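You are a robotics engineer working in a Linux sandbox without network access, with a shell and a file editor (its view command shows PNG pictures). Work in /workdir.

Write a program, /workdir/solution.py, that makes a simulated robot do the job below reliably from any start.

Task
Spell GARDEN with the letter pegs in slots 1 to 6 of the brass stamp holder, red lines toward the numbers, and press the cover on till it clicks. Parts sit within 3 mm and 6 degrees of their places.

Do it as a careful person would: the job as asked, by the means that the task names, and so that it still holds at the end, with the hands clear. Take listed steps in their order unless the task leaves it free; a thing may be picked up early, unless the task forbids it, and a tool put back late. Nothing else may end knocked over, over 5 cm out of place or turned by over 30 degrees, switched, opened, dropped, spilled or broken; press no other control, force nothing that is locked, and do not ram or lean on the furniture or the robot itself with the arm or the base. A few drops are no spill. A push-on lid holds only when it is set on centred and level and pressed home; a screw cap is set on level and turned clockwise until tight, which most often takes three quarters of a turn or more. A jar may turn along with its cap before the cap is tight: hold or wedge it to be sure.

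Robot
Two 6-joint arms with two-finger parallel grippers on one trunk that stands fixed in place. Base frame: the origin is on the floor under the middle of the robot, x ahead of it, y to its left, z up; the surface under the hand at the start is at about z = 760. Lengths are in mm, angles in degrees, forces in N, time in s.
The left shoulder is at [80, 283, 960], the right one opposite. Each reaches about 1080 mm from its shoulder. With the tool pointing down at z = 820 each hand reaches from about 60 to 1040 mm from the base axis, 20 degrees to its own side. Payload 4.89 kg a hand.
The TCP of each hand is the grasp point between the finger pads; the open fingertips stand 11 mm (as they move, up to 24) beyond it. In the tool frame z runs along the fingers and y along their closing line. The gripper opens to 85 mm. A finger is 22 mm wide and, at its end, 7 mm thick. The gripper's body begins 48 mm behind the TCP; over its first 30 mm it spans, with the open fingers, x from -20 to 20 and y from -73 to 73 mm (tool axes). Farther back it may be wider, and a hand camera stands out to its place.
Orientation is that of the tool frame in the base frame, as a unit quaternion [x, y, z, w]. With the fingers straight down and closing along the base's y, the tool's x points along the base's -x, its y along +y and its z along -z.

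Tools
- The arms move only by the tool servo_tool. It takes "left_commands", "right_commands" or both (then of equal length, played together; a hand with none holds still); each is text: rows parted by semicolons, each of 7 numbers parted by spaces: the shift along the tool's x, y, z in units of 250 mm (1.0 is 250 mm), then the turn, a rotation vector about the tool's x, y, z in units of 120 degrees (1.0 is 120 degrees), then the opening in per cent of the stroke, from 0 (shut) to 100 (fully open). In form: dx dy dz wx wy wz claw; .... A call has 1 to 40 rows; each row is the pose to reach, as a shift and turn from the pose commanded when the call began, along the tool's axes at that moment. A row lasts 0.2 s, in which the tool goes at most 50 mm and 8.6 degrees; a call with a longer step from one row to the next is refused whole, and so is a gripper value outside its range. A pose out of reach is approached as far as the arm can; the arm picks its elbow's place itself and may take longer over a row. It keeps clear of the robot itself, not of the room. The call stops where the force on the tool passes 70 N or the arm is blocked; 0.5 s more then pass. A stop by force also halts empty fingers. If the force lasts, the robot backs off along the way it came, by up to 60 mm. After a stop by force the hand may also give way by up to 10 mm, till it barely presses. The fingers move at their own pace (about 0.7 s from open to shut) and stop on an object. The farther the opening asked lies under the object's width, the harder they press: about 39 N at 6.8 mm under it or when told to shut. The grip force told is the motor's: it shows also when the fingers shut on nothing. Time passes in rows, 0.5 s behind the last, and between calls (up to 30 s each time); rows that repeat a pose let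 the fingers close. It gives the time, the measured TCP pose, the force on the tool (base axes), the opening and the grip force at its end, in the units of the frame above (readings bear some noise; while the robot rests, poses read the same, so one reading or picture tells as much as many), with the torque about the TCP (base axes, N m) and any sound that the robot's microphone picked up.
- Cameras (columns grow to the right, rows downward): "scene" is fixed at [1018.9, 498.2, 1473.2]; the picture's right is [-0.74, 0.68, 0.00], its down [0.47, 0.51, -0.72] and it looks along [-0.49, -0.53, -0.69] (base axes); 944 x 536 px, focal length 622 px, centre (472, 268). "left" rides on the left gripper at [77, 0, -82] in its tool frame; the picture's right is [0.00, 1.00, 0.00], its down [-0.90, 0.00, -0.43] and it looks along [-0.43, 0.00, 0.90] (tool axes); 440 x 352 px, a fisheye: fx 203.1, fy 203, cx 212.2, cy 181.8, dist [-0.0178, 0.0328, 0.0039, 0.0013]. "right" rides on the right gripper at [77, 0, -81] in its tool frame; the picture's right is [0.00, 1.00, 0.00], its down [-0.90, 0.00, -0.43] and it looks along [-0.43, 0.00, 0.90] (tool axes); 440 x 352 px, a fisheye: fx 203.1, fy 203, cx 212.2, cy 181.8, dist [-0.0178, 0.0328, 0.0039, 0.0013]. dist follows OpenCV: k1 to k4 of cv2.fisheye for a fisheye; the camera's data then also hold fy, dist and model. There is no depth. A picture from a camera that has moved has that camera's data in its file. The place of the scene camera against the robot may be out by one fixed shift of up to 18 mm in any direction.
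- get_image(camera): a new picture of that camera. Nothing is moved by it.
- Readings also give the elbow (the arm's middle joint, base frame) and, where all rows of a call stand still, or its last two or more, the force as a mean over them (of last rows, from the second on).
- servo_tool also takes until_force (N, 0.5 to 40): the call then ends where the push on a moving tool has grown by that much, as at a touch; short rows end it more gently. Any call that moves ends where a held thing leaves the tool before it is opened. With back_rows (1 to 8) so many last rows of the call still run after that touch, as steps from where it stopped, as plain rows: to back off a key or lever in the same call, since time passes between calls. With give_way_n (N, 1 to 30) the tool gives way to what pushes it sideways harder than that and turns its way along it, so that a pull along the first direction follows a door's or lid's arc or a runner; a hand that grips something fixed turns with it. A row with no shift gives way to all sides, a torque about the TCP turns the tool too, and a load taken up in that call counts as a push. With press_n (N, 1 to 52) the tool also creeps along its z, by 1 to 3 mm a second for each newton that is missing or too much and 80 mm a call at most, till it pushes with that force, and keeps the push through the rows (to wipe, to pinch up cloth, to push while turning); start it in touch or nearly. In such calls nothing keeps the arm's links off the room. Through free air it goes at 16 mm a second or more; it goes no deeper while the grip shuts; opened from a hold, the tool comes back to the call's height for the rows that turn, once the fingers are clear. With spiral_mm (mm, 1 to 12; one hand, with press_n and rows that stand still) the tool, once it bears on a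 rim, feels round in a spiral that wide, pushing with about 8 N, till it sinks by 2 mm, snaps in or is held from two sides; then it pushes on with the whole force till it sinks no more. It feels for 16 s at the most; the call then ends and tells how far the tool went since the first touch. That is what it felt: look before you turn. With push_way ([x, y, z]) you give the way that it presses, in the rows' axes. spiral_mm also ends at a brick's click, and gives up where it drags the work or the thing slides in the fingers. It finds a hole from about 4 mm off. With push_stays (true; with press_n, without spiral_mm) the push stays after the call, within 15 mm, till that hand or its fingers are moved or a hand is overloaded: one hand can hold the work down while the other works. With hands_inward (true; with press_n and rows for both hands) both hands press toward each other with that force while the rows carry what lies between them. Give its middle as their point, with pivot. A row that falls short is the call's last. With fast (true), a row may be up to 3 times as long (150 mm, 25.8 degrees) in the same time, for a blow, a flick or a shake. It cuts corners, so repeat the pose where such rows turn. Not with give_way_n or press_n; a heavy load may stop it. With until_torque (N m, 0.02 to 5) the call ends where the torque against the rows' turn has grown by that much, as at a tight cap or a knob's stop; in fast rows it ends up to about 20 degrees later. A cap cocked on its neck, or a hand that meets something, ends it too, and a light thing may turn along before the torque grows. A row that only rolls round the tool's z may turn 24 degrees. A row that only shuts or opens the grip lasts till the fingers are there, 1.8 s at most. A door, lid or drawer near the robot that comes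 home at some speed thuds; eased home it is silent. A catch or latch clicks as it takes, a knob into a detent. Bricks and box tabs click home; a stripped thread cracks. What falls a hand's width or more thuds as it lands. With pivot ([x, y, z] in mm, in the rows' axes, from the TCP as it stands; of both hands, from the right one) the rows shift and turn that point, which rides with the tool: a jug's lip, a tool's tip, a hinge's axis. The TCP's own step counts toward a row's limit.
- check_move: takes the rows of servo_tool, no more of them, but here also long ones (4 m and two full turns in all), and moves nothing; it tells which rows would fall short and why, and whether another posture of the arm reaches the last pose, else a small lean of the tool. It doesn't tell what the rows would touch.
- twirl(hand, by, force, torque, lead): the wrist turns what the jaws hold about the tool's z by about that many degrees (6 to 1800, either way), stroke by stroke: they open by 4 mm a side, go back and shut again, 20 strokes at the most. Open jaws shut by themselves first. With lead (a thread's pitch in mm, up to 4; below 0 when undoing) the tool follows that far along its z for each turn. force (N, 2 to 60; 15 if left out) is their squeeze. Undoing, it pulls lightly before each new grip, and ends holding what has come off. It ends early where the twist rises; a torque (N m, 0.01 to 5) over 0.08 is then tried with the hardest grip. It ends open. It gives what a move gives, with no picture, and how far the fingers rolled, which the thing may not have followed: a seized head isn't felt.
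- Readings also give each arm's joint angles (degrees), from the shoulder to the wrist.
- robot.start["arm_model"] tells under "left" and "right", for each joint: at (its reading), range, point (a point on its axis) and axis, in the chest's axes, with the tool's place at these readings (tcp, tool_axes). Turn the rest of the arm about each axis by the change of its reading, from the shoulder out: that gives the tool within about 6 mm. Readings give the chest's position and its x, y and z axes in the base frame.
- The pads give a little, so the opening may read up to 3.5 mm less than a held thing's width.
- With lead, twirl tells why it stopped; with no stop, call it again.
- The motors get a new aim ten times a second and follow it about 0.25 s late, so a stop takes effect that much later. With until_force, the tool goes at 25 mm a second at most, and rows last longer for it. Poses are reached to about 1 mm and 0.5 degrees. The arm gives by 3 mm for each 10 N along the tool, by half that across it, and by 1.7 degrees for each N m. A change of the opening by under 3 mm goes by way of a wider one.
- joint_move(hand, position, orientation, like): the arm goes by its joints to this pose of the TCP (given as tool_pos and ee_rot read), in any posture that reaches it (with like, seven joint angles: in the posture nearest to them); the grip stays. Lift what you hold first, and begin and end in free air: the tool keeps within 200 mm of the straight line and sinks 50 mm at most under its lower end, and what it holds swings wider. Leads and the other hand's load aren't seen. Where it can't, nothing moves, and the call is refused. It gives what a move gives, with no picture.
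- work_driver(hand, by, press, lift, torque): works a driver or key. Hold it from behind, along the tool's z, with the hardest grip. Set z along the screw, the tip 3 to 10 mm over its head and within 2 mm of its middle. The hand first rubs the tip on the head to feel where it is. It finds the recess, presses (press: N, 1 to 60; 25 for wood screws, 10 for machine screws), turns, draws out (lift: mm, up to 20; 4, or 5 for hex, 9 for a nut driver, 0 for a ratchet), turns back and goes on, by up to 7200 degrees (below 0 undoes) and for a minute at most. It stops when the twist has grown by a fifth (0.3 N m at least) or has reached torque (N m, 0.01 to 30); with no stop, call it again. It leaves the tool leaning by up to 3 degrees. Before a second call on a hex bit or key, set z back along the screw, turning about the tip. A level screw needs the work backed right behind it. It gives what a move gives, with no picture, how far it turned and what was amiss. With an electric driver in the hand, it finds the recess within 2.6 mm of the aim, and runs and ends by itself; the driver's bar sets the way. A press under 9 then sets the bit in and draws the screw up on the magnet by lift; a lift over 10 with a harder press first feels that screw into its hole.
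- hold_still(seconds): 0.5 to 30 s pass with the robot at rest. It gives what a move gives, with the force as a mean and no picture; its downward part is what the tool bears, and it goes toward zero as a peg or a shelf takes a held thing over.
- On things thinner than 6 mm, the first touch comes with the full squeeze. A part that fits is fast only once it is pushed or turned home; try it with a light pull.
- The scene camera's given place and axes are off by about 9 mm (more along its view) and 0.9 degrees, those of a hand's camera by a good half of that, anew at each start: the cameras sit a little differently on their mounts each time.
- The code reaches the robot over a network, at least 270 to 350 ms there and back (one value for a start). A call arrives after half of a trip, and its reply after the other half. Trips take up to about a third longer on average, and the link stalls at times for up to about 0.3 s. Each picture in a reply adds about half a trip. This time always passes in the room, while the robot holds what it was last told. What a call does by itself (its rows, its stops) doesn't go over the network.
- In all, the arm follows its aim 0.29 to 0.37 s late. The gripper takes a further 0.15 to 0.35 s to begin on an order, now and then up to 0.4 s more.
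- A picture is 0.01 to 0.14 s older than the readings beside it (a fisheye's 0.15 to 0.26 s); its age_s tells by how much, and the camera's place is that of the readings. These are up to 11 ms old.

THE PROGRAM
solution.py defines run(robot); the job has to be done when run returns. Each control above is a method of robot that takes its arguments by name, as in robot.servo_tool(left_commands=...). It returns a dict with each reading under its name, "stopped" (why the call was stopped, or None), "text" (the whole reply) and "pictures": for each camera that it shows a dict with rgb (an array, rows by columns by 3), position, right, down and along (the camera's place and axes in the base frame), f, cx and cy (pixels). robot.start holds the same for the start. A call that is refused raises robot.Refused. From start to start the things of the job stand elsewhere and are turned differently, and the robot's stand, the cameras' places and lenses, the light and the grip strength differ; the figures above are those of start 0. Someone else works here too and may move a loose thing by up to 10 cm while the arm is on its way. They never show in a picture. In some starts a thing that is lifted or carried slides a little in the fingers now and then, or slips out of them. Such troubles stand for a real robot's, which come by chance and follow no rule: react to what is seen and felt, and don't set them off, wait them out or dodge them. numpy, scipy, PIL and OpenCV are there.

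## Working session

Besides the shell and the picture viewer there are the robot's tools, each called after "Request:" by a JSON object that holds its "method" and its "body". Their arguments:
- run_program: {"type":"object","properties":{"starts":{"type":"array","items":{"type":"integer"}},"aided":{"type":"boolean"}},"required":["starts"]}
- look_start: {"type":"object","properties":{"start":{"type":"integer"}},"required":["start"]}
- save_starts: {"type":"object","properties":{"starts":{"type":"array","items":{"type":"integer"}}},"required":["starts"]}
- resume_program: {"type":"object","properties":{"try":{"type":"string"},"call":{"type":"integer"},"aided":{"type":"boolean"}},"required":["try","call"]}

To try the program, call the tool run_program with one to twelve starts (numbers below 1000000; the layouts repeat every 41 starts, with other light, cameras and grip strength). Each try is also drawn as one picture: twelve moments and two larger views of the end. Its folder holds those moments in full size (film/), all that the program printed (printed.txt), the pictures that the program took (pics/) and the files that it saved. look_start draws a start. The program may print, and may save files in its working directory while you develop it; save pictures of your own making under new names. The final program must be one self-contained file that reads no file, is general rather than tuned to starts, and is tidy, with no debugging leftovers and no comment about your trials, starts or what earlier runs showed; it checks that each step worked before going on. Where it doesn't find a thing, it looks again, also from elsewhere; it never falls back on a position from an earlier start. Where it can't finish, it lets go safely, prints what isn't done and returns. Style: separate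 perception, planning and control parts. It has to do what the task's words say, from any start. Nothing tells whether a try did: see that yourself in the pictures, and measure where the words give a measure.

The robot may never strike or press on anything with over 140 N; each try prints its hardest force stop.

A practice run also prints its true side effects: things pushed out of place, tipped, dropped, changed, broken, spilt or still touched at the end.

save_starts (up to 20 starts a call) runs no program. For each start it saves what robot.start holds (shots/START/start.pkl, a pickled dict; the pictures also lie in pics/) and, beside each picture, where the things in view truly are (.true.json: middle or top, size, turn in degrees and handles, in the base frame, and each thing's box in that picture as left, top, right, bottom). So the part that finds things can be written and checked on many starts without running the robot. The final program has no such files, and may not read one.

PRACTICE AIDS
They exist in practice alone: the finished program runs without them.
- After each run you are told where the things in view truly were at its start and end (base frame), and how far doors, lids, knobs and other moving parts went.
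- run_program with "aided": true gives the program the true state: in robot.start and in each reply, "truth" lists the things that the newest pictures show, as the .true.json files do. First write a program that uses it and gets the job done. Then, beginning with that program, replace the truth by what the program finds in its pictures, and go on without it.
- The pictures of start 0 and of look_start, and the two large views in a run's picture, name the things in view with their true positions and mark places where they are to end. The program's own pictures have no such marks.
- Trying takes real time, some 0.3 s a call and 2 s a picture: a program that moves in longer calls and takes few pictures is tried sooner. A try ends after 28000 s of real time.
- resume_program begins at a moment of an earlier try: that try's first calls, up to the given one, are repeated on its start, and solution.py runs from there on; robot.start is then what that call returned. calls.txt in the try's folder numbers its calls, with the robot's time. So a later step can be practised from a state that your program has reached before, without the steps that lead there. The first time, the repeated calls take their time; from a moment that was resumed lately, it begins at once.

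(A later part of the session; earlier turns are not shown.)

View /workdir/tmp/a.png

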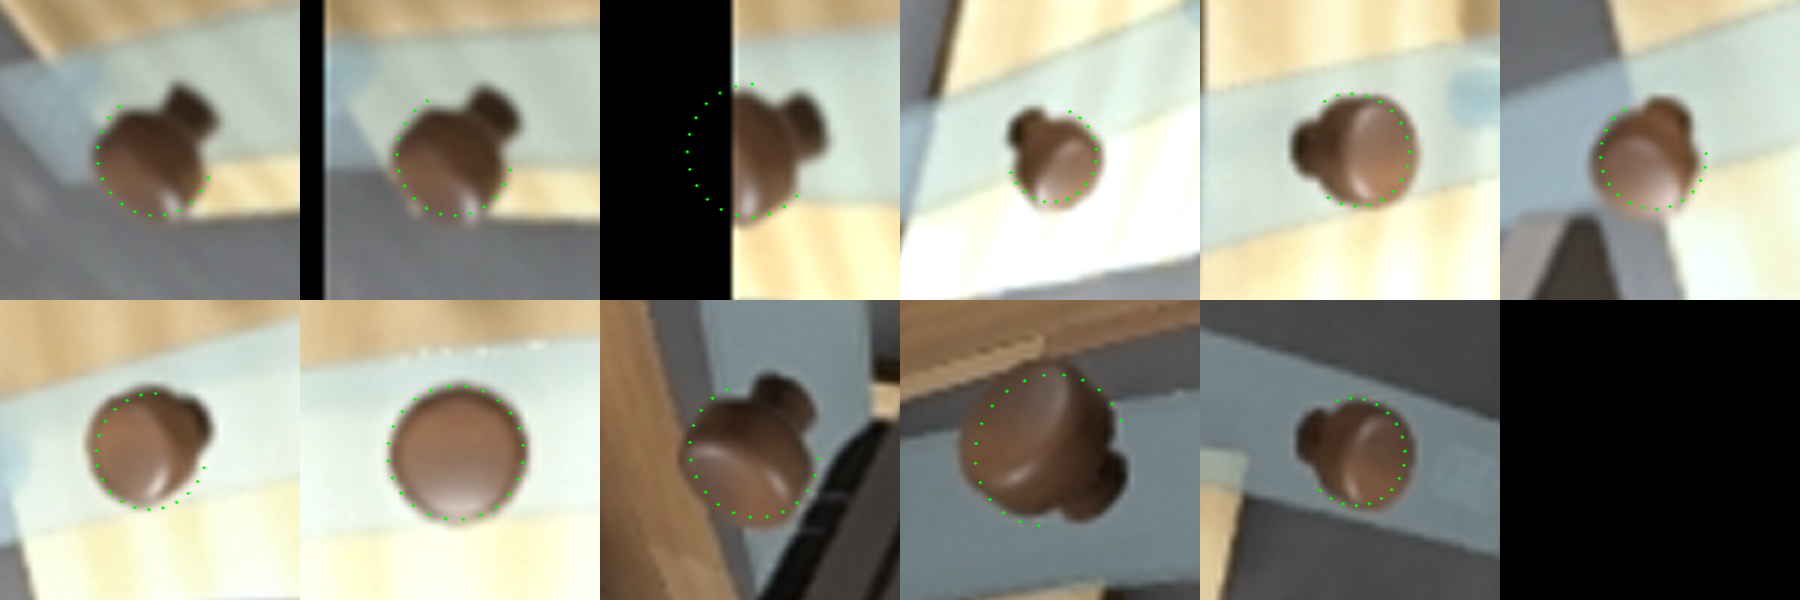

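```bash
cd /workdir && ls -la . parts src && cat parts/a_geometry.py parts/b_shapes.py
```

```text
.:
total 128
drwxr-xr-x  9 agent agent 4096 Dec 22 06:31 .
drwxr-xr-x 22 root  root  4096 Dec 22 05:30 ..
-rw-r--r--  1 agent agent  409 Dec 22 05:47 crop.py
-rw-r--r--  1 agent agent 2262 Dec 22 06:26 dev.py
-rw-r--r--  1 agent agent 2075 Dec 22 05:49 explib.py
-rw-r--r--  1 agent agent 1928 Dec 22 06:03 lab.py
-rw-r--r--  1 agent agent  469 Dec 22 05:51 mont.py
drwxr-xr-x  2 agent agent 4096 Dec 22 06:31 parts
drwxr-xr-x  2 agent agent 4096 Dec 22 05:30 pics
drwxr-xr-x 11 agent agent 4096 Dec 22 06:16 runs
drwxr-xr-x 46 agent agent 4096 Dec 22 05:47 shots
-rw-r--r--  1 agent agent 7856 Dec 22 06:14 solution.py
drwxr-xr-x  2 agent agent 4096 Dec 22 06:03 src
drwxr-xr-x  3 agent agent 4096 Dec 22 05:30 start0
-rw-r--r--  1 agent agent  816 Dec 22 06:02 t1.py
-rw-r--r--  1 agent agent 1110 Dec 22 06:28 t10.py
-rw-r--r--  1 agent agent  733 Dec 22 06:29 t11.py
-rw-r--r--  1 agent agent 2748 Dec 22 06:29 t12.py
-rw-r--r--  1 agent agent  894 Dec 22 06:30 t13.py
-rw-r--r--  1 agent agent 1431 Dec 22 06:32 t14.py
-rw-r--r--  1 agent agent 2717 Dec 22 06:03 t2.py
-rw-r--r--  1 agent agent  325 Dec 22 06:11 t3.py
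-rw-r--r--  1 agent agent  731 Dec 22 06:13 t4.py
-rw-r--r--  1 agent agent  551 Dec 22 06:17 t5.py
-rw-r--r--  1 agent agent  425 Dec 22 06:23 t6.py
-rw-r--r--  1 agent agent  596 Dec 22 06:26 t7.py
-rw-r--r--  1 agent agent 1577 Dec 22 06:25 t8.py
-rw-r--r--  1 agent agent  856 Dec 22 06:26 t9.py
drwxr-xr-x  2 agent agent 4096 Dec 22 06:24 tmp
-rw-r--r--  1 agent agent  200 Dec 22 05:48 truth.py
-rw-r--r--  1 agent agent 1061 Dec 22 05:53 vis0.py

parts:
total 52
drwxr-xr-x 2 agent agent  4096 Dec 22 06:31 .
drwxr-xr-x 9 agent agent  4096 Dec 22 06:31 ..
-rw-r--r-- 1 agent agent  4988 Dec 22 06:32 a_geometry.py
-rw-r--r-- 1 agent agent  3473 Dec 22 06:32 b_shapes.py
-rw-r--r-- 1 agent agent 11923 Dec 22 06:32 c_views.py
-rw-r--r-- 1 agent agent  5953 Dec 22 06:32 d_holder.py
-rw-r--r-- 1 agent agent 11991 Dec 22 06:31 e_pegs.py

src:
total 16
drwxr-xr-x 2 agent agent 4096 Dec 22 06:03 .
drwxr-xr-x 9 agent agent 4096 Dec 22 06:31 ..
-rw-r--r-- 1 agent agent 2906 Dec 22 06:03 exparm.py
-rw-r--r-- 1 agent agent 3851 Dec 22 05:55 kin.py
"""Spell GARDEN with letter pegs in the brass stamp holder and press the cover on.

Lengths are in mm, angles in degrees, forces in N. The parts of this file: geometry, shapes
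of the things, perception, planning, control, and the job that ties them together.
"""
import itertools
from dataclasses import dataclass
from functools import cached_property, lru_cache

import cv2
import numpy as np
from scipy.spatial.transform import Rotation

WORD = "GARDEN"


# ======================================================================================
# Geometry
# ======================================================================================

UP = np.array([0.0, 0.0, 1.0])
DOWN = np.diag([-1.0, 1.0, -1.0])


def rot(vector):
    """The rotation matrix of a rotation vector."""
    return cv2.Rodrigues(np.radians(np.asarray(vector, float)))[0]


def rot_z(angle):
    return rot([0, 0, angle])


def turn_of(R):
    """The rotation vector of a rotation matrix."""
    return Rotation.from_matrix(R).as_rotvec(degrees=True)


def norm(v):
    return np.linalg.norm(v, axis=-1)


def unit(v):
    return v / (norm(v)[..., None] + 1e-9)


def wrap(angle):
    return (angle + 180.0) % 360.0 - 180.0


def heading(v):
    return np.degrees(np.arctan2(v[1], v[0]))


def grid(*axes):
    """All combinations of the given coordinates, one point a row."""
    return np.stack(np.meshgrid(*axes, indexing="ij"), -1).reshape(-1, len(axes)).astype(float)


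class Pose:
    """A rigid placement; calling it maps points from its own frame to the outer one."""

    def __init__(self, p=(0, 0, 0), R=None):
        self.p = np.array(p, float)
        self.R = np.eye(3) if R is None else np.array(R, float)

    def __matmul__(self, other):
        return Pose(self(other.p), self.R @ other.R)

    def __call__(self, points):
        return np.asarray(points, float) @ self.R.T + self.p

    def inv(self):
        return Pose(-self.p @ self.R, self.R.T)

    def shifted(self, shift):
        return Pose(self.p + shift, self.R)

    def at_height(self, z):
        return Pose([self.p[0], self.p[1], z], self.R)

    def nudged(self, step):
        """Shifted by step[:3] and turned about its own origin by step[3:], in outer axes."""
        return Pose(self.p + step[:3], rot(step[3:]) @ self.R)

    def apart(self, other):
        """Distance and angle to another pose."""
        return norm(self.p - other.p), norm(turn_of(self.R @ other.R.T))

    @property
    def yaw(self):
        return heading(self.R[:, 0])


class Boxes:
    """A solid made of oriented boxes."""

    def __init__(self, centres, axes, halves):
        self.centres, self.axes, self.halves = centres, axes, halves

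    @staticmethod
    def spanning(*spans):
        """Boxes along the axes, each given as (x0, x1, y0, y1, z0, z1)."""
        spans = np.array(spans, float).reshape(-1, 3, 2)
        return Boxes(spans.mean(2), np.tile(np.eye(3), (len(spans), 1, 1)), np.ptp(spans, axis=2) / 2)

    def __add__(self, other):
        return Boxes(np.r_[self.centres, other.centres], np.r_[self.axes, other.axes],
                     np.r_[self.halves, other.halves])

    def __getitem__(self, which):
        return Boxes(self.centres[which], self.axes[which], self.halves[which])

    def at(self, pose):
        return Boxes(pose(self.centres), self.axes @ pose.R.T, self.halves)

    def grown(self, margin):
        return Boxes(self.centres, self.axes, self.halves + margin)

    @property
    def corners(self):
        return self.centres[:, None] + (grid(*[(-1, 1)] * 3) * self.halves[:, None]) @ self.axes

    def gap(self, other, enough=30.0):
        """The least separation from another solid, capped; below zero where they overlap."""
        offsets = other.centres - self.centres[:, None]
        i, j = np.nonzero(norm(offsets) < norm(self.halves)[:, None] + norm(other.halves) + enough)
        a, b = self.axes[i], other.axes[j]
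        ways = np.concatenate([a, b, unit(np.cross(a[:, :, None], b[:, None]).reshape(-1, 9, 3))], 1)
        extents = np.concatenate([a * self.halves[i, :, None], b * other.halves[j, :, None]], 1)
        gaps = np.abs(ways @ offsets[i, j, :, None])[..., 0] - np.abs(ways @ extents.transpose(0, 2, 1)).sum(2)
        return np.where(norm(ways) > 0.9, gaps, -np.inf).max(1).min(initial=enough)

    def hide(self, eye, points):
        """For each point: does the solid lie between it and the eye?"""
        ways = points - eye
        hidden = np.zeros(ways.shape[:-1], bool)
        for centre, axes, half in zip(self.centres, self.axes, self.halves):
            enter, leave = 0.0, 1.0
            for axis, extent in zip(axes, half):
                speed = 1 / (ways @ axis + 1e-9)
                middle, span = (centre - eye) @ axis * speed, extent * np.abs(speed)
                enter, leave = np.maximum(enter, middle - span), np.minimum(leave, middle + span)
            hidden |= enter < leave
        return hidden


NOTHING = Boxes.spanning()


# ======================================================================================
# Shapes of the things and of the hand
# ======================================================================================

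NOMINAL_TABLE = 760.0
BOARD_HEIGHT = 8.0

# Peg: origin in the middle of the letter face, x the way of reading, z out of the face.
PEG_LENGTH, HEAD_LENGTH = 37.0, 18.0
HEAD_SIZE = (21.0, 26.0)
PEG = Boxes.spanning((-10.5, 10.5, -13, 13, -HEAD_LENGTH, 0), (-9, 9, -11, 11, -PEG_LENGTH, -HEAD_LENGTH))
PEG_MIDDLE = np.array([0.0, 0.0, -PEG_LENGTH / 2])
RED_LINE = np.array([0.0, -9.5, 0.0])
RED_FOOT = np.array([0.0, 0.0, -PEG_LENGTH])
GLYPH_MIDDLE, GLYPH_HEIGHT, GLYPH_STROKE = 1.95, 15.9, 2.6
GLYPHS = {
    "G": [[(2.4, 3.9), (2.2, 5.6), (1.2, 6.7), (-1.3, 6.7), (-2.4, 5.2), (-2.4, -5.2), (-1.5, -6.8), (1.2, -6.8),
           (2.3, -5.3)], [(2.3, -8), (2.3, -0.2), (1.4, -0.2)]],
    "A": [[(-2.8, -8), (-1.1, 8)], [(2.8, -8), (1.1, 8)], [(-2, -4.2), (2, -4.2)]],
    "R": [[(-2.4, -8), (-2.4, 8)], [(-2.4, 6.8), (1.4, 6.8), (2.3, 5.7), (2.3, 2.5), (1.1, 0.8), (-2.4, 0.8)],
          [(1.1, 0.8), (2.2, -1.4), (2.3, -8)]],
    "D": [[(-2.4, -8), (-2.4, 8)], [(-2.4, 6.9), (0.8, 6.9), (2.4, 5.2), (2.4, -5), (0.8, -6.9), (-2.4, -6.9)]],
    "E": [[(-1.8, -8), (-1.8, 8)], [(-1.8, 6.8), (1.8, 6.8)], [(-1.8, 0.3), (1.3, 0.3)], [(-1.8, -6.8), (1.8, -6.8)]],
    "N": [[(-2.6, -8), (-2.6, 8)], [(-2.3, 8), (2.3, -8)], [(2.6, -8), (2.6, 8)]],
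    "S": [[(2.3, 4.6), (2, 5.9), (0.8, 6.8), (-0.9, 6.8), (-2.1, 5.6), (-2.2, 3), (2.2, -2), (2.3, -5.3), (1.2, -6.8),
           (-1, -6.8), (-2.3, -5.5), (-2.3, -3.4)]],
    "T": [[(-2.3, 6.7), (2.3, 6.7)], [(0, 6.7), (0, -8)]],
    "B": [[(-2.5, -8), (-2.5, 8)], [(-2.5, 6.9), (1, 6.9), (2.2, 5.8), (2.1, 2.7), (1.1, 0.9), (-2.5, 0.9)],
          [(1.1, 0.9), (2.5, -1.5), (2.5, -5.3), (0.9, -6.9), (-2.5, -6.9)]],
}

# Holder: origin on the top face in the middle of the slots, x from slot 1 to 6, numbers at -y.
HOLDER_HEIGHT, SLOT_PITCH, SEATED_HEIGHT = 20.0, 22.0, 18.0
HOLDER = Boxes.spanning((-88, 88, -28, 22, -HOLDER_HEIGHT, 0), (-81, -74, -3.5, 3.5, 0, 15), (74, 81, -3.5, 3.5, 0, 15))

# Cover: origin on the top of the plate under the knob, x along the plate.
PLATE_HEIGHT, KNOB_RADIUS = 24.0, 12.0
KNOB = np.array([0.0, 0.0, 14.0])
COVER = Boxes.spanning((-87, 87, -17, 17, -4, 0), (-12, 12, -12, 12, 0, 26),
                       (-84, -71, -6.5, 6.5, -PLATE_HEIGHT, -4), (71, 84, -6.5, 6.5, -PLATE_HEIGHT, -4))


def seat(slot):
    """The pose of a seated peg in the holder's frame; slots count from 0."""
    return Pose([(slot - 2.5) * SLOT_PITCH, 0, SEATED_HEIGHT])


def fingertip(opening):
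    """How far the fingertips stand beyond the TCP: the fingers swing on links."""
    return np.sqrt(57.5 ** 2 - (opening / 2 - 5.5) ** 2) - 33.0


@lru_cache(maxsize=None)
def hand(opening):
    """The gripper with its camera in the tool frame; the first four boxes are the fingers."""
    tip, pad = fingertip(opening), opening / 2
    fingers = [(-11, 11, pad, pad + 7.5, tip - 40, tip), (-8, 8, pad + 7, pad + 14, tip - 40, tip - 6)]
    links = [(-20, 20, pad, pad + 33, tip - 62, tip - 38)]
    mirrored = [(x0, x1, s * y0, s * y1, z0, z1) for x0, x1, y0, y1, z0, z1 in fingers + links for s in (-1, 1)]
    return Boxes.spanning(*mirrored, (-20, 20, -73, 73, -90, -48), (-38, 38, -45, 45, -230, -78),
                          (-56, -28, -20, 20, -112, -72), (30, 95, -16, 16, -112, -66))
```

```bash
cd /workdir && cat parts/c_views.py parts/d_holder.py
```

```text
# ======================================================================================
# Perception: pictures and the fitting of shapes to them
# ======================================================================================

class Camera:
    """A hand's fisheye camera; mount is its pose in the tool frame."""

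    FIELD = 60.0

    def __init__(self, picture, tool):
        axes = np.array([picture["right"], picture["down"], picture["along"]]).T
        self.given_mount = tool.inv() @ Pose(picture["position"], Rotation.from_matrix(axes).as_matrix())
        self.mount = self.given_mount
        self.focal = np.array([picture["f"], picture["fy"]], np.float32)
        self.centre = np.array([picture["cx"], picture["cy"]], np.float32)
        self.dist = np.array(picture["dist"], np.float32)
        rows, columns = picture["rgb"].shape[:2]
        self.rays = self.directions(grid(range(rows), range(columns))[:, ::-1]).reshape(rows, columns, 3)

    def spread(self, angle):
        k, square = self.dist, angle * angle
        return angle * (1 + square * (k[0] + square * (k[1] + square * (k[2] + square * k[3]))))

    def pixels(self, points):
        radius = np.sqrt(points[..., 0] ** 2 + points[..., 1] ** 2) + 1e-6
        scale = self.spread(np.arctan2(radius, points[..., 2])) / radius
        return points[..., :2] * scale[..., None] * self.focal + self.centre

    def directions(self, pixels):
        flat = (pixels - self.centre) / self.focal
        angles = np.linspace(0, np.pi / 2, 400)
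        angle = np.interp(norm(flat), self.spread(angles), angles)[..., None]
        return np.concatenate([unit(flat) * np.sin(angle), np.cos(angle)], -1)


def sample(image, pixels):
    """The image's values at these (column, row) places; zero outside it."""
    places = pixels.reshape(-1, 2).astype(np.float32)
    padded = np.resize(places, (len(places) // 512 + 1, 512, 2))
    values = cv2.remap(image, padded, None, cv2.INTER_LINEAR).reshape((-1,) + image.shape[2:])
    return values[:len(places)].reshape(pixels.shape[:-1] + image.shape[2:])


def blurred(image, sigma):
    return cv2.GaussianBlur(image, (0, 0), sigma)


def ramp(value, low, high):
    """0 at low, 1 at high, level beyond them."""
    return np.clip((value - low) / (high - low), 0, 1)


def tint(rgb, weights):
    """A mix of the colour channels, as a share of the brightness."""
    return rgb @ np.float32(weights) / (rgb.max(-1) + 30)


REDNESS, WARMTH, YELLOWNESS, BLUENESS = (1, -2, 1), (1, 0, -1), (0, 1, -1), (-1, 0.6, 0.4)


class View:
    """A picture from a hand, with the tool's pose and opening at that time."""

    def __init__(self, rgb, camera, tool, opening):
        self.camera, self.tool, self.opening = camera, tool, opening
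        self.rgb = self.balanced(rgb.astype(np.float32))

    @staticmethod
    def balanced(rgb):
        """Take out the colour cast: the table and the gripper are grey."""
        greyish = (np.ptp(rgb, axis=2) < 0.25 * rgb.max(2)) & (rgb.max(2) > 30) & (rgb.max(2) < 170)
        if greyish.sum() < 500:
            return rgb
        cast = np.median(rgb[greyish] / rgb[greyish].mean(1, keepdims=True), axis=0)
        return np.minimum(rgb * (cast.max() / cast), 255)

    @property
    def eye(self):
        return self.tool @ self.camera.mount

    def project(self, points, mount=None):
        eye = self.eye if mount is None else self.tool @ mount
        return self.camera.pixels((points - eye.p.astype(points.dtype)) @ eye.R.astype(points.dtype))

    def ray(self, pixel):
        return self.eye.R @ self.camera.directions(np.asarray(pixel, float))

    def meet(self, pixel, z):
        """Where the pixel's ray comes to this height."""
        ray = self.ray(pixel)
        return self.eye.p + ray * (z - self.eye.p[2]) / min(ray[2], -0.05)

    @cached_property
    def open_field(self):
        """1 where the picture shows the room, 0 where it shows the hand or the lens's rim."""
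        rays, mount = self.camera.rays[::2, ::2], self.camera.mount
        solid = hand(round(self.opening))[:7].grown(0.5)
        hidden = solid.hide(mount.p, mount(300 * rays.reshape(-1, 3))).reshape(rays.shape[:2])
        field = (~hidden & (rays[..., 2] > np.cos(np.radians(Camera.FIELD)))).astype(np.float32)
        field[[0, -1]] = field[:, [0, -1]] = 0
        return cv2.resize(field, self.rgb.shape[1::-1])

    @cached_property
    def cues(self):
        """Per pixel: how wooden, how red, how green-bright, and whether the room shows."""
        redness = tint(blurred(self.rgb, 0.7), REDNESS)
        around = (cv2.medianBlur(np.uint8(np.clip(128 + 250 * redness, 0, 255)), 15) - np.float32(128)) / 250
        red = ramp(redness - np.clip(around, -0.15, 0.1), 0.02, 0.25)
        wooden = ramp(tint(self.rgb, WARMTH), 0.04, 0.14) * ramp(redness, 0.3, 0.15)
        wooden = np.maximum(wooden, 0.7 * ramp(self.rgb[..., 0], 240, 252))
        return np.dstack([wooden, red, blurred(self.rgb[..., 1], 0.8), self.open_field])

    @cached_property
    def slopes(self):
        """Per pixel: the gradients of brightness and of warmth, along columns and rows."""
        rgb = blurred(self.rgb, 1.0)
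        layers = [np.log(rgb[..., 1] + 25), 2 * tint(rgb, WARMTH)]
        return np.dstack([slope for layer in layers for slope in np.gradient(layer)[::-1]])

    def grain(self, point):
        """The size of a pixel at this point."""
        return norm(point - self.eye.p) / self.camera.focal[0]

    def shows(self, points, screens=NOTHING):
        return (sample(self.open_field, self.project(points)) > 0.9) & ~screens.hide(self.eye.p, points)

    def level_patch(self, z):
        """A square of points at this height over which the view looks; rows run along x."""
        ticks = np.arange(-240, 240, 2.5)
        return grid(ticks, ticks, [0]).reshape(len(ticks), -1, 3) + self.meet((self.camera.centre[0], 130), z)

    def colours_at(self, points):
        pixels = self.project(points)
        return sample(blurred(self.rgb, 0.8), pixels), sample(self.open_field, pixels) > 0.9


class Outline:
    """Points on a thing's edges, and the rule by which an edge shows in a picture.

    Each point has a tangent and the normals of the two faces that meet there. contrast
    rates the step between the colours just inside and just outside the edge.
    """

    def __init__(self, edges, spacing, contrast, rim_only=False, solid=NOTHING):
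        rows = []
        for a, b, one, two in np.array(edges, float):
            count = max(1, round(norm(b - a) / spacing))
            rows += [(a + (b - a) * (i + 1) / (count + 1), unit(b - a), one, two) for i in range(count)]
        self.points, self.tangents, self.one, self.two = np.array(rows).transpose(1, 0, 2)
        self.contrast, self.rim_only, self.solid = contrast, rim_only, solid.grown(-0.3)

    def marks(self, view, pose, reach, screens=NOTHING):
        """Look across each visible edge point for the edge, up to reach pixels away."""
        eye = pose.inv()(view.eye.p)
        one, two = (np.sum((eye - self.points) * normal, 1) > 0 for normal in (self.one, self.two))
        seen = (one ^ two if self.rim_only else one | two) & ~self.solid.hide(eye, self.points)
        seen &= view.shows(pose(self.points), screens)
        points, tangents = self.points[seen], self.tangents[seen]
        outward = np.where(one[:, None], self.two, self.one)[seen]
        pixels = view.project(pose(points))
        along = view.project(pose(points + tangents)) - pixels
        across = unit(along[:, ::-1] * [1, -1])
        across *= np.sign(np.sum(across * (view.project(pose(points + outward)) - pixels), 1))[:, None]
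        steps = np.arange(-reach - 1.75, reach + 1.76, 0.25)
        places = pixels[:, None] + steps[:, None] * across[:, None]
        colours = np.mean([sample(view.rgb, places + k * along[:, None]) for k in (-1.5, 0, 1.5)], 0)
        rating, steps = self.contrast(colours[:, :-6], colours[:, 6:]), steps[3:-3]
        best = (rating * (1 - 0.5 * (steps / (reach + 1)) ** 2)).argmax(1)
        peak = rating[np.arange(len(best)), best]
        weight = np.clip(rating - 0.7 * peak[:, None], 0, None) * (np.abs(steps - steps[best, None]) < 1.3)
        offset = weight @ steps / (weight.sum(1) + 1e-6)
        found = (peak > 4) & (np.abs(steps[best]) <= reach)
        return Marks(view, points, pixels + offset[:, None] * across, across, found * ramp(peak, 0, 20))


@dataclass
class Marks:
    """Edge points of a shape and the pixels at which a view shows them."""
    view: View
    points: np.ndarray
    pixels: np.ndarray
    across: np.ndarray
    weight: np.ndarray

    def misses(self, pose, mount=None):
        return np.sum((self.view.project(pose(self.points), mount) - self.pixels) * self.across, 1)

    def __call__(self, pose, mount=None):
        return self.misses(pose, mount) * self.weight / 0.5

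    def hits(self, pose):
        return (self.weight > 0) & (np.abs(self.misses(pose)) < 1.0)


def box_edges(solid):
    """The edges of upright boxes, each as (start, end, normal, normal)."""
    edges = []
    for centre, half in zip(solid.centres, solid.halves):
        for k, (s, t) in itertools.product(range(3), grid((-1, 1), (-1, 1))):
            along, one, two = np.roll(np.eye(3), k, 0) * [[1], [s], [t]]
            middle = centre + (one + two) * half
            edges.append((middle - along * half, middle + along * half, one, two))
    return edges


def settle(residuals, spread, step):
    """Improve a step so that it zeroes the residuals, outliers aside; spread is its likely size."""
    free = np.diag(spread)[np.flatnonzero(spread)]
    x, here = np.linalg.lstsq(free.T, step, rcond=None)[0], residuals(step)
    if not here.any():
        return step
    J = np.transpose([(residuals(step + 0.02 * way) - here) / 0.02 for way in free])
    change = np.zeros(len(free))
    for _ in range(12):
        left = here + J @ change
        weight = 1 / (1 + (left / max(1.0, 2 * np.median(np.abs(left[here != 0])))) ** 2)
        change = -np.linalg.solve(J.T * weight @ J + np.eye(len(free)), J.T * weight @ here + x)
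    return step + change @ free


def fit(pose, spread, reaches, measure):
    """Move a pose to agree with the terms that measure(pose, reach) gives, in ever narrower bands."""
    step = np.zeros(6)
    for reach in reaches:
        terms = measure(pose.nudged(step), reach)
        step = settle(lambda s: np.concatenate([term(pose.nudged(s)) for term in terms]), spread, step)
    return pose.nudged(step)


def agreement(outline, views, pose, screens=NOTHING):
    """The share of the visible edge points that lie on edges in the pictures."""
    hits = np.concatenate([outline.marks(view, pose, 2.0, screens).hits(pose) for view in views])
    return hits.sum() / max(len(hits), 20)


def best_match(points, *cues):
    """The level pose that suits all cues best, up to a half turn, and how well.

    A cue is a layer over the points and a pattern, a function of the thing's own x and y.
    """
    ticks = np.arange(-100, 100.1, points[1, 0, 0] - points[0, 0, 0])
    x, y = np.meshgrid(ticks, ticks, indexing="ij")
    scores = []
    for yaw in np.radians(np.arange(0, 180, 3)):
        u, v = x * np.cos(yaw) + y * np.sin(yaw), y * np.cos(yaw) - x * np.sin(yaw)
        scores.append(np.prod([cv2.filter2D(np.float32(layer), -1, np.float32(pattern(u, v))).clip(0)
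                               for layer, pattern in cues], 0))
    turn, row, column = np.unravel_index(np.argmax(scores), np.shape(scores))
    return Pose(points[row, column], rot_z(3 * turn)), scores[turn][row, column] ** (1 / len(cues))


def patch(inside, outside):
    """A pattern that averages over one region and takes off the average over another."""
    return inside / inside.sum() - outside / outside.sum()


def within(u, v, half_u, half_v):
    return (np.abs(u) < half_u) & (np.abs(v) < half_v)


# ======================================================================================
# Perception: the holder, the cameras' mounts, the cover, the bare table
# ======================================================================================

def top_face_edges(x0, x1, y0, y1, z, hole=False):
    """The four sides of a level rectangle, facing out of a face or into a hole."""
    corners = np.array([(x0, y0, z), (x1, y0, z), (x1, y1, z), (x0, y1, z)], float)
    outward = np.array([(0, -1, 0), (1, 0, 0), (0, 1, 0), (-1, 0, 0)]) * (-1 if hole else 1)
    return [(corners[i], corners[(i + 1) % 4], UP, outward[i]) for i in range(4)]


def brighter_inside(inner, outer):
    return (inner - outer) @ np.float32([0.5, 0.5, 0])


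SLOT_HALF, SLOT_LIP = (9.5, 11.4), -1.0
SLOT_PLACES = [seat(slot).p[0] for slot in range(len(WORD))]
HOLDER_BODY = Outline(top_face_edges(-88, 88, -25, 25, 0), 4.0, brighter_inside)


@lru_cache(maxsize=None)
def holder_outline(filled):
    edges = top_face_edges(-88, 88, -28, 22, 0)
    for slot, x in enumerate(SLOT_PLACES):
        if slot not in filled:
            edges += top_face_edges(x - SLOT_HALF[0], x + SLOT_HALF[0], -SLOT_HALF[1], SLOT_HALF[1], SLOT_LIP, True)
    return Outline(edges, 5.0, brighter_inside, solid=sum((PEG.at(seat(slot))[:1] for slot in filled), NOTHING))


def spot_holder(view, table, filled=()):
    """A rough pose of the holder's body in one view, up to a half turn, and how well it suits."""
    points = view.level_patch(table + HOLDER_HEIGHT)
    rgb, seen = view.colours_at(points)
    brass = ramp(tint(rgb, YELLOWNESS), 0.1, 0.5) * seen
    light = (ramp(rgb[..., 0] / (blurred(rgb[..., 0], 8) + 10), 0.4, 1.2) - 0.75) * seen

    def body(u, v):
        return patch(within(u, v, 88, 25), within(u, v, 98, 35) & ~within(u, v, 90, 27))

    def slots(u, v):
        return patch(within(u, v, 88, 25) & ~within(u, v, 67, 16), within(u, v, 65, 9))

    return best_match(points, (brass, body)) if filled else best_match(points, (brass, body), (light, slots))


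def both_ways(body):
    """The two poses of the holder that have this body."""
    return [body @ Pose(R=rot_z(turn)) @ Pose([0, 3, 0]) for turn in (0, 180)]


def fit_outline(outline, views, pose, spread, reaches, screens=NOTHING):
    return fit(pose, spread, reaches, lambda at, reach: [outline.marks(view, at, reach, screens) for view in views])


def calibrate(camera, views, bodies, table):
    """Set a camera's mount from its views of the empty holder and the rough body found in each.

    Gives the holder's pose and the least share of its edge points that agree in a view.
    """
    spread = np.array([5, 5, 6, 0.6, 0.6, 0.6, 20, 20, 1.5, 0, 0, 5])

    def adjust(outline, origin, starts, step):
        for reach in (3, 3, 2, 2):
            marks = [outline.marks(view, start, reach) for view, start in zip(views, starts)]
            step = settle(lambda s: np.concatenate([m(origin.nudged(s[6:]), camera.given_mount.nudged(s[:6]))
                                                    for m in marks]), spread, step)
            camera.mount, starts = camera.given_mount.nudged(step[:6]), [origin.nudged(step[6:])] * len(views)
        return min(agreement(outline, [view], starts[0]) for view in views), starts[0], step

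    level = bodies[0].at_height(table + HOLDER_HEIGHT)
    bodies = [body @ Pose(R=rot_z(180 * (abs(wrap(body.yaw - level.yaw)) > 90))) for body in bodies]
    bodies = [fit_outline(HOLDER_BODY, [view], body, [6, 6, 8, 0, 0, 3], (10, 6, 3, 2))
              for view, body in zip(views, bodies)]
    _, body, step = adjust(HOLDER_BODY, level, bodies, np.zeros(12))
    holder = max(both_ways(body), key=lambda pose: agreement(holder_outline(()), views, pose))
    step = np.r_[step[:6], 0, 0, step[8], 0, 0, 0]
    share, holder, _ = adjust(holder_outline(()), holder.at_height(level.p[2]), [holder] * len(views), step)
    return holder, share


def bluer_inside(inner, outer):
    return norm(inner - outer) * ramp(tint(inner, BLUENESS) - tint(outer, BLUENESS), -0.005, 0.03)


def browner_inside(inner, outer):
    return norm(inner - outer) * ramp(tint(inner, REDNESS) - tint(outer, REDNESS), -0.01, 0.02)


PLATE_OUTLINE = Outline(box_edges(COVER[:1]), 4.0, bluer_inside, rim_only=True, solid=COVER[1:2].grown(1.0))


def knob_outline(view, cover):
    """The rim of the ball as the view sees it, without the part that joins the stem."""
    sight = unit(cover.inv()(view.eye.p) - KNOB)
    side = unit(np.cross(sight, [1, 0.01, 0]))
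    ways = [rot(sight * angle) @ side for angle in range(0, 360, 15)]
    rim = [(KNOB + KNOB_RADIUS * way, np.cross(sight, way), way) for way in ways if way[2] > -0.45]
    return Outline([(point - along, point + along, sight, way) for point, along, way in rim], 4.0, browner_inside)


def fit_cover(views, pose, spread, reaches=(6, 4, 2, 2)):
    """The cover's pose fitted to the views, and the share of its edge points that agree."""
    def measure(at, reach):
        return [outline.marks(view, at, reach) for view in views for outline in (PLATE_OUTLINE, knob_outline(view, at))]
    pose = fit(pose, spread, reaches, measure)
    return pose, agreement(PLATE_OUTLINE, views, pose)


def spot_cover(view, table):
    """A rough pose of the cover in one view, and how well it suits."""
    points = view.level_patch(table + BOARD_HEIGHT / 2 + PLATE_HEIGHT)
    rgb, seen = view.colours_at(points)
    blue = (ramp(tint(rgb, BLUENESS), 0.0, 0.1) + ramp(tint(rgb, BLUENESS), -0.15, 0.0) - 1) * seen
    rgb, seen = view.colours_at(points + KNOB)
    brown = ramp(tint(rgb, REDNESS), 0.01, 0.07) * ramp(tint(rgb, WARMTH), 0.08, 0.2) * seen

    def plate(u, v):
        return patch(within(u, v, 85, 15) & (np.abs(u) > 18), within(u, v, 97, 27) & ~within(u, v, 90, 20))

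    def knob(u, v):
        return patch(np.hypot(u, v) < 11, np.abs(np.hypot(u, v) - 21) < 4)

    return best_match(points, (blue, plate), (brown, knob))
```

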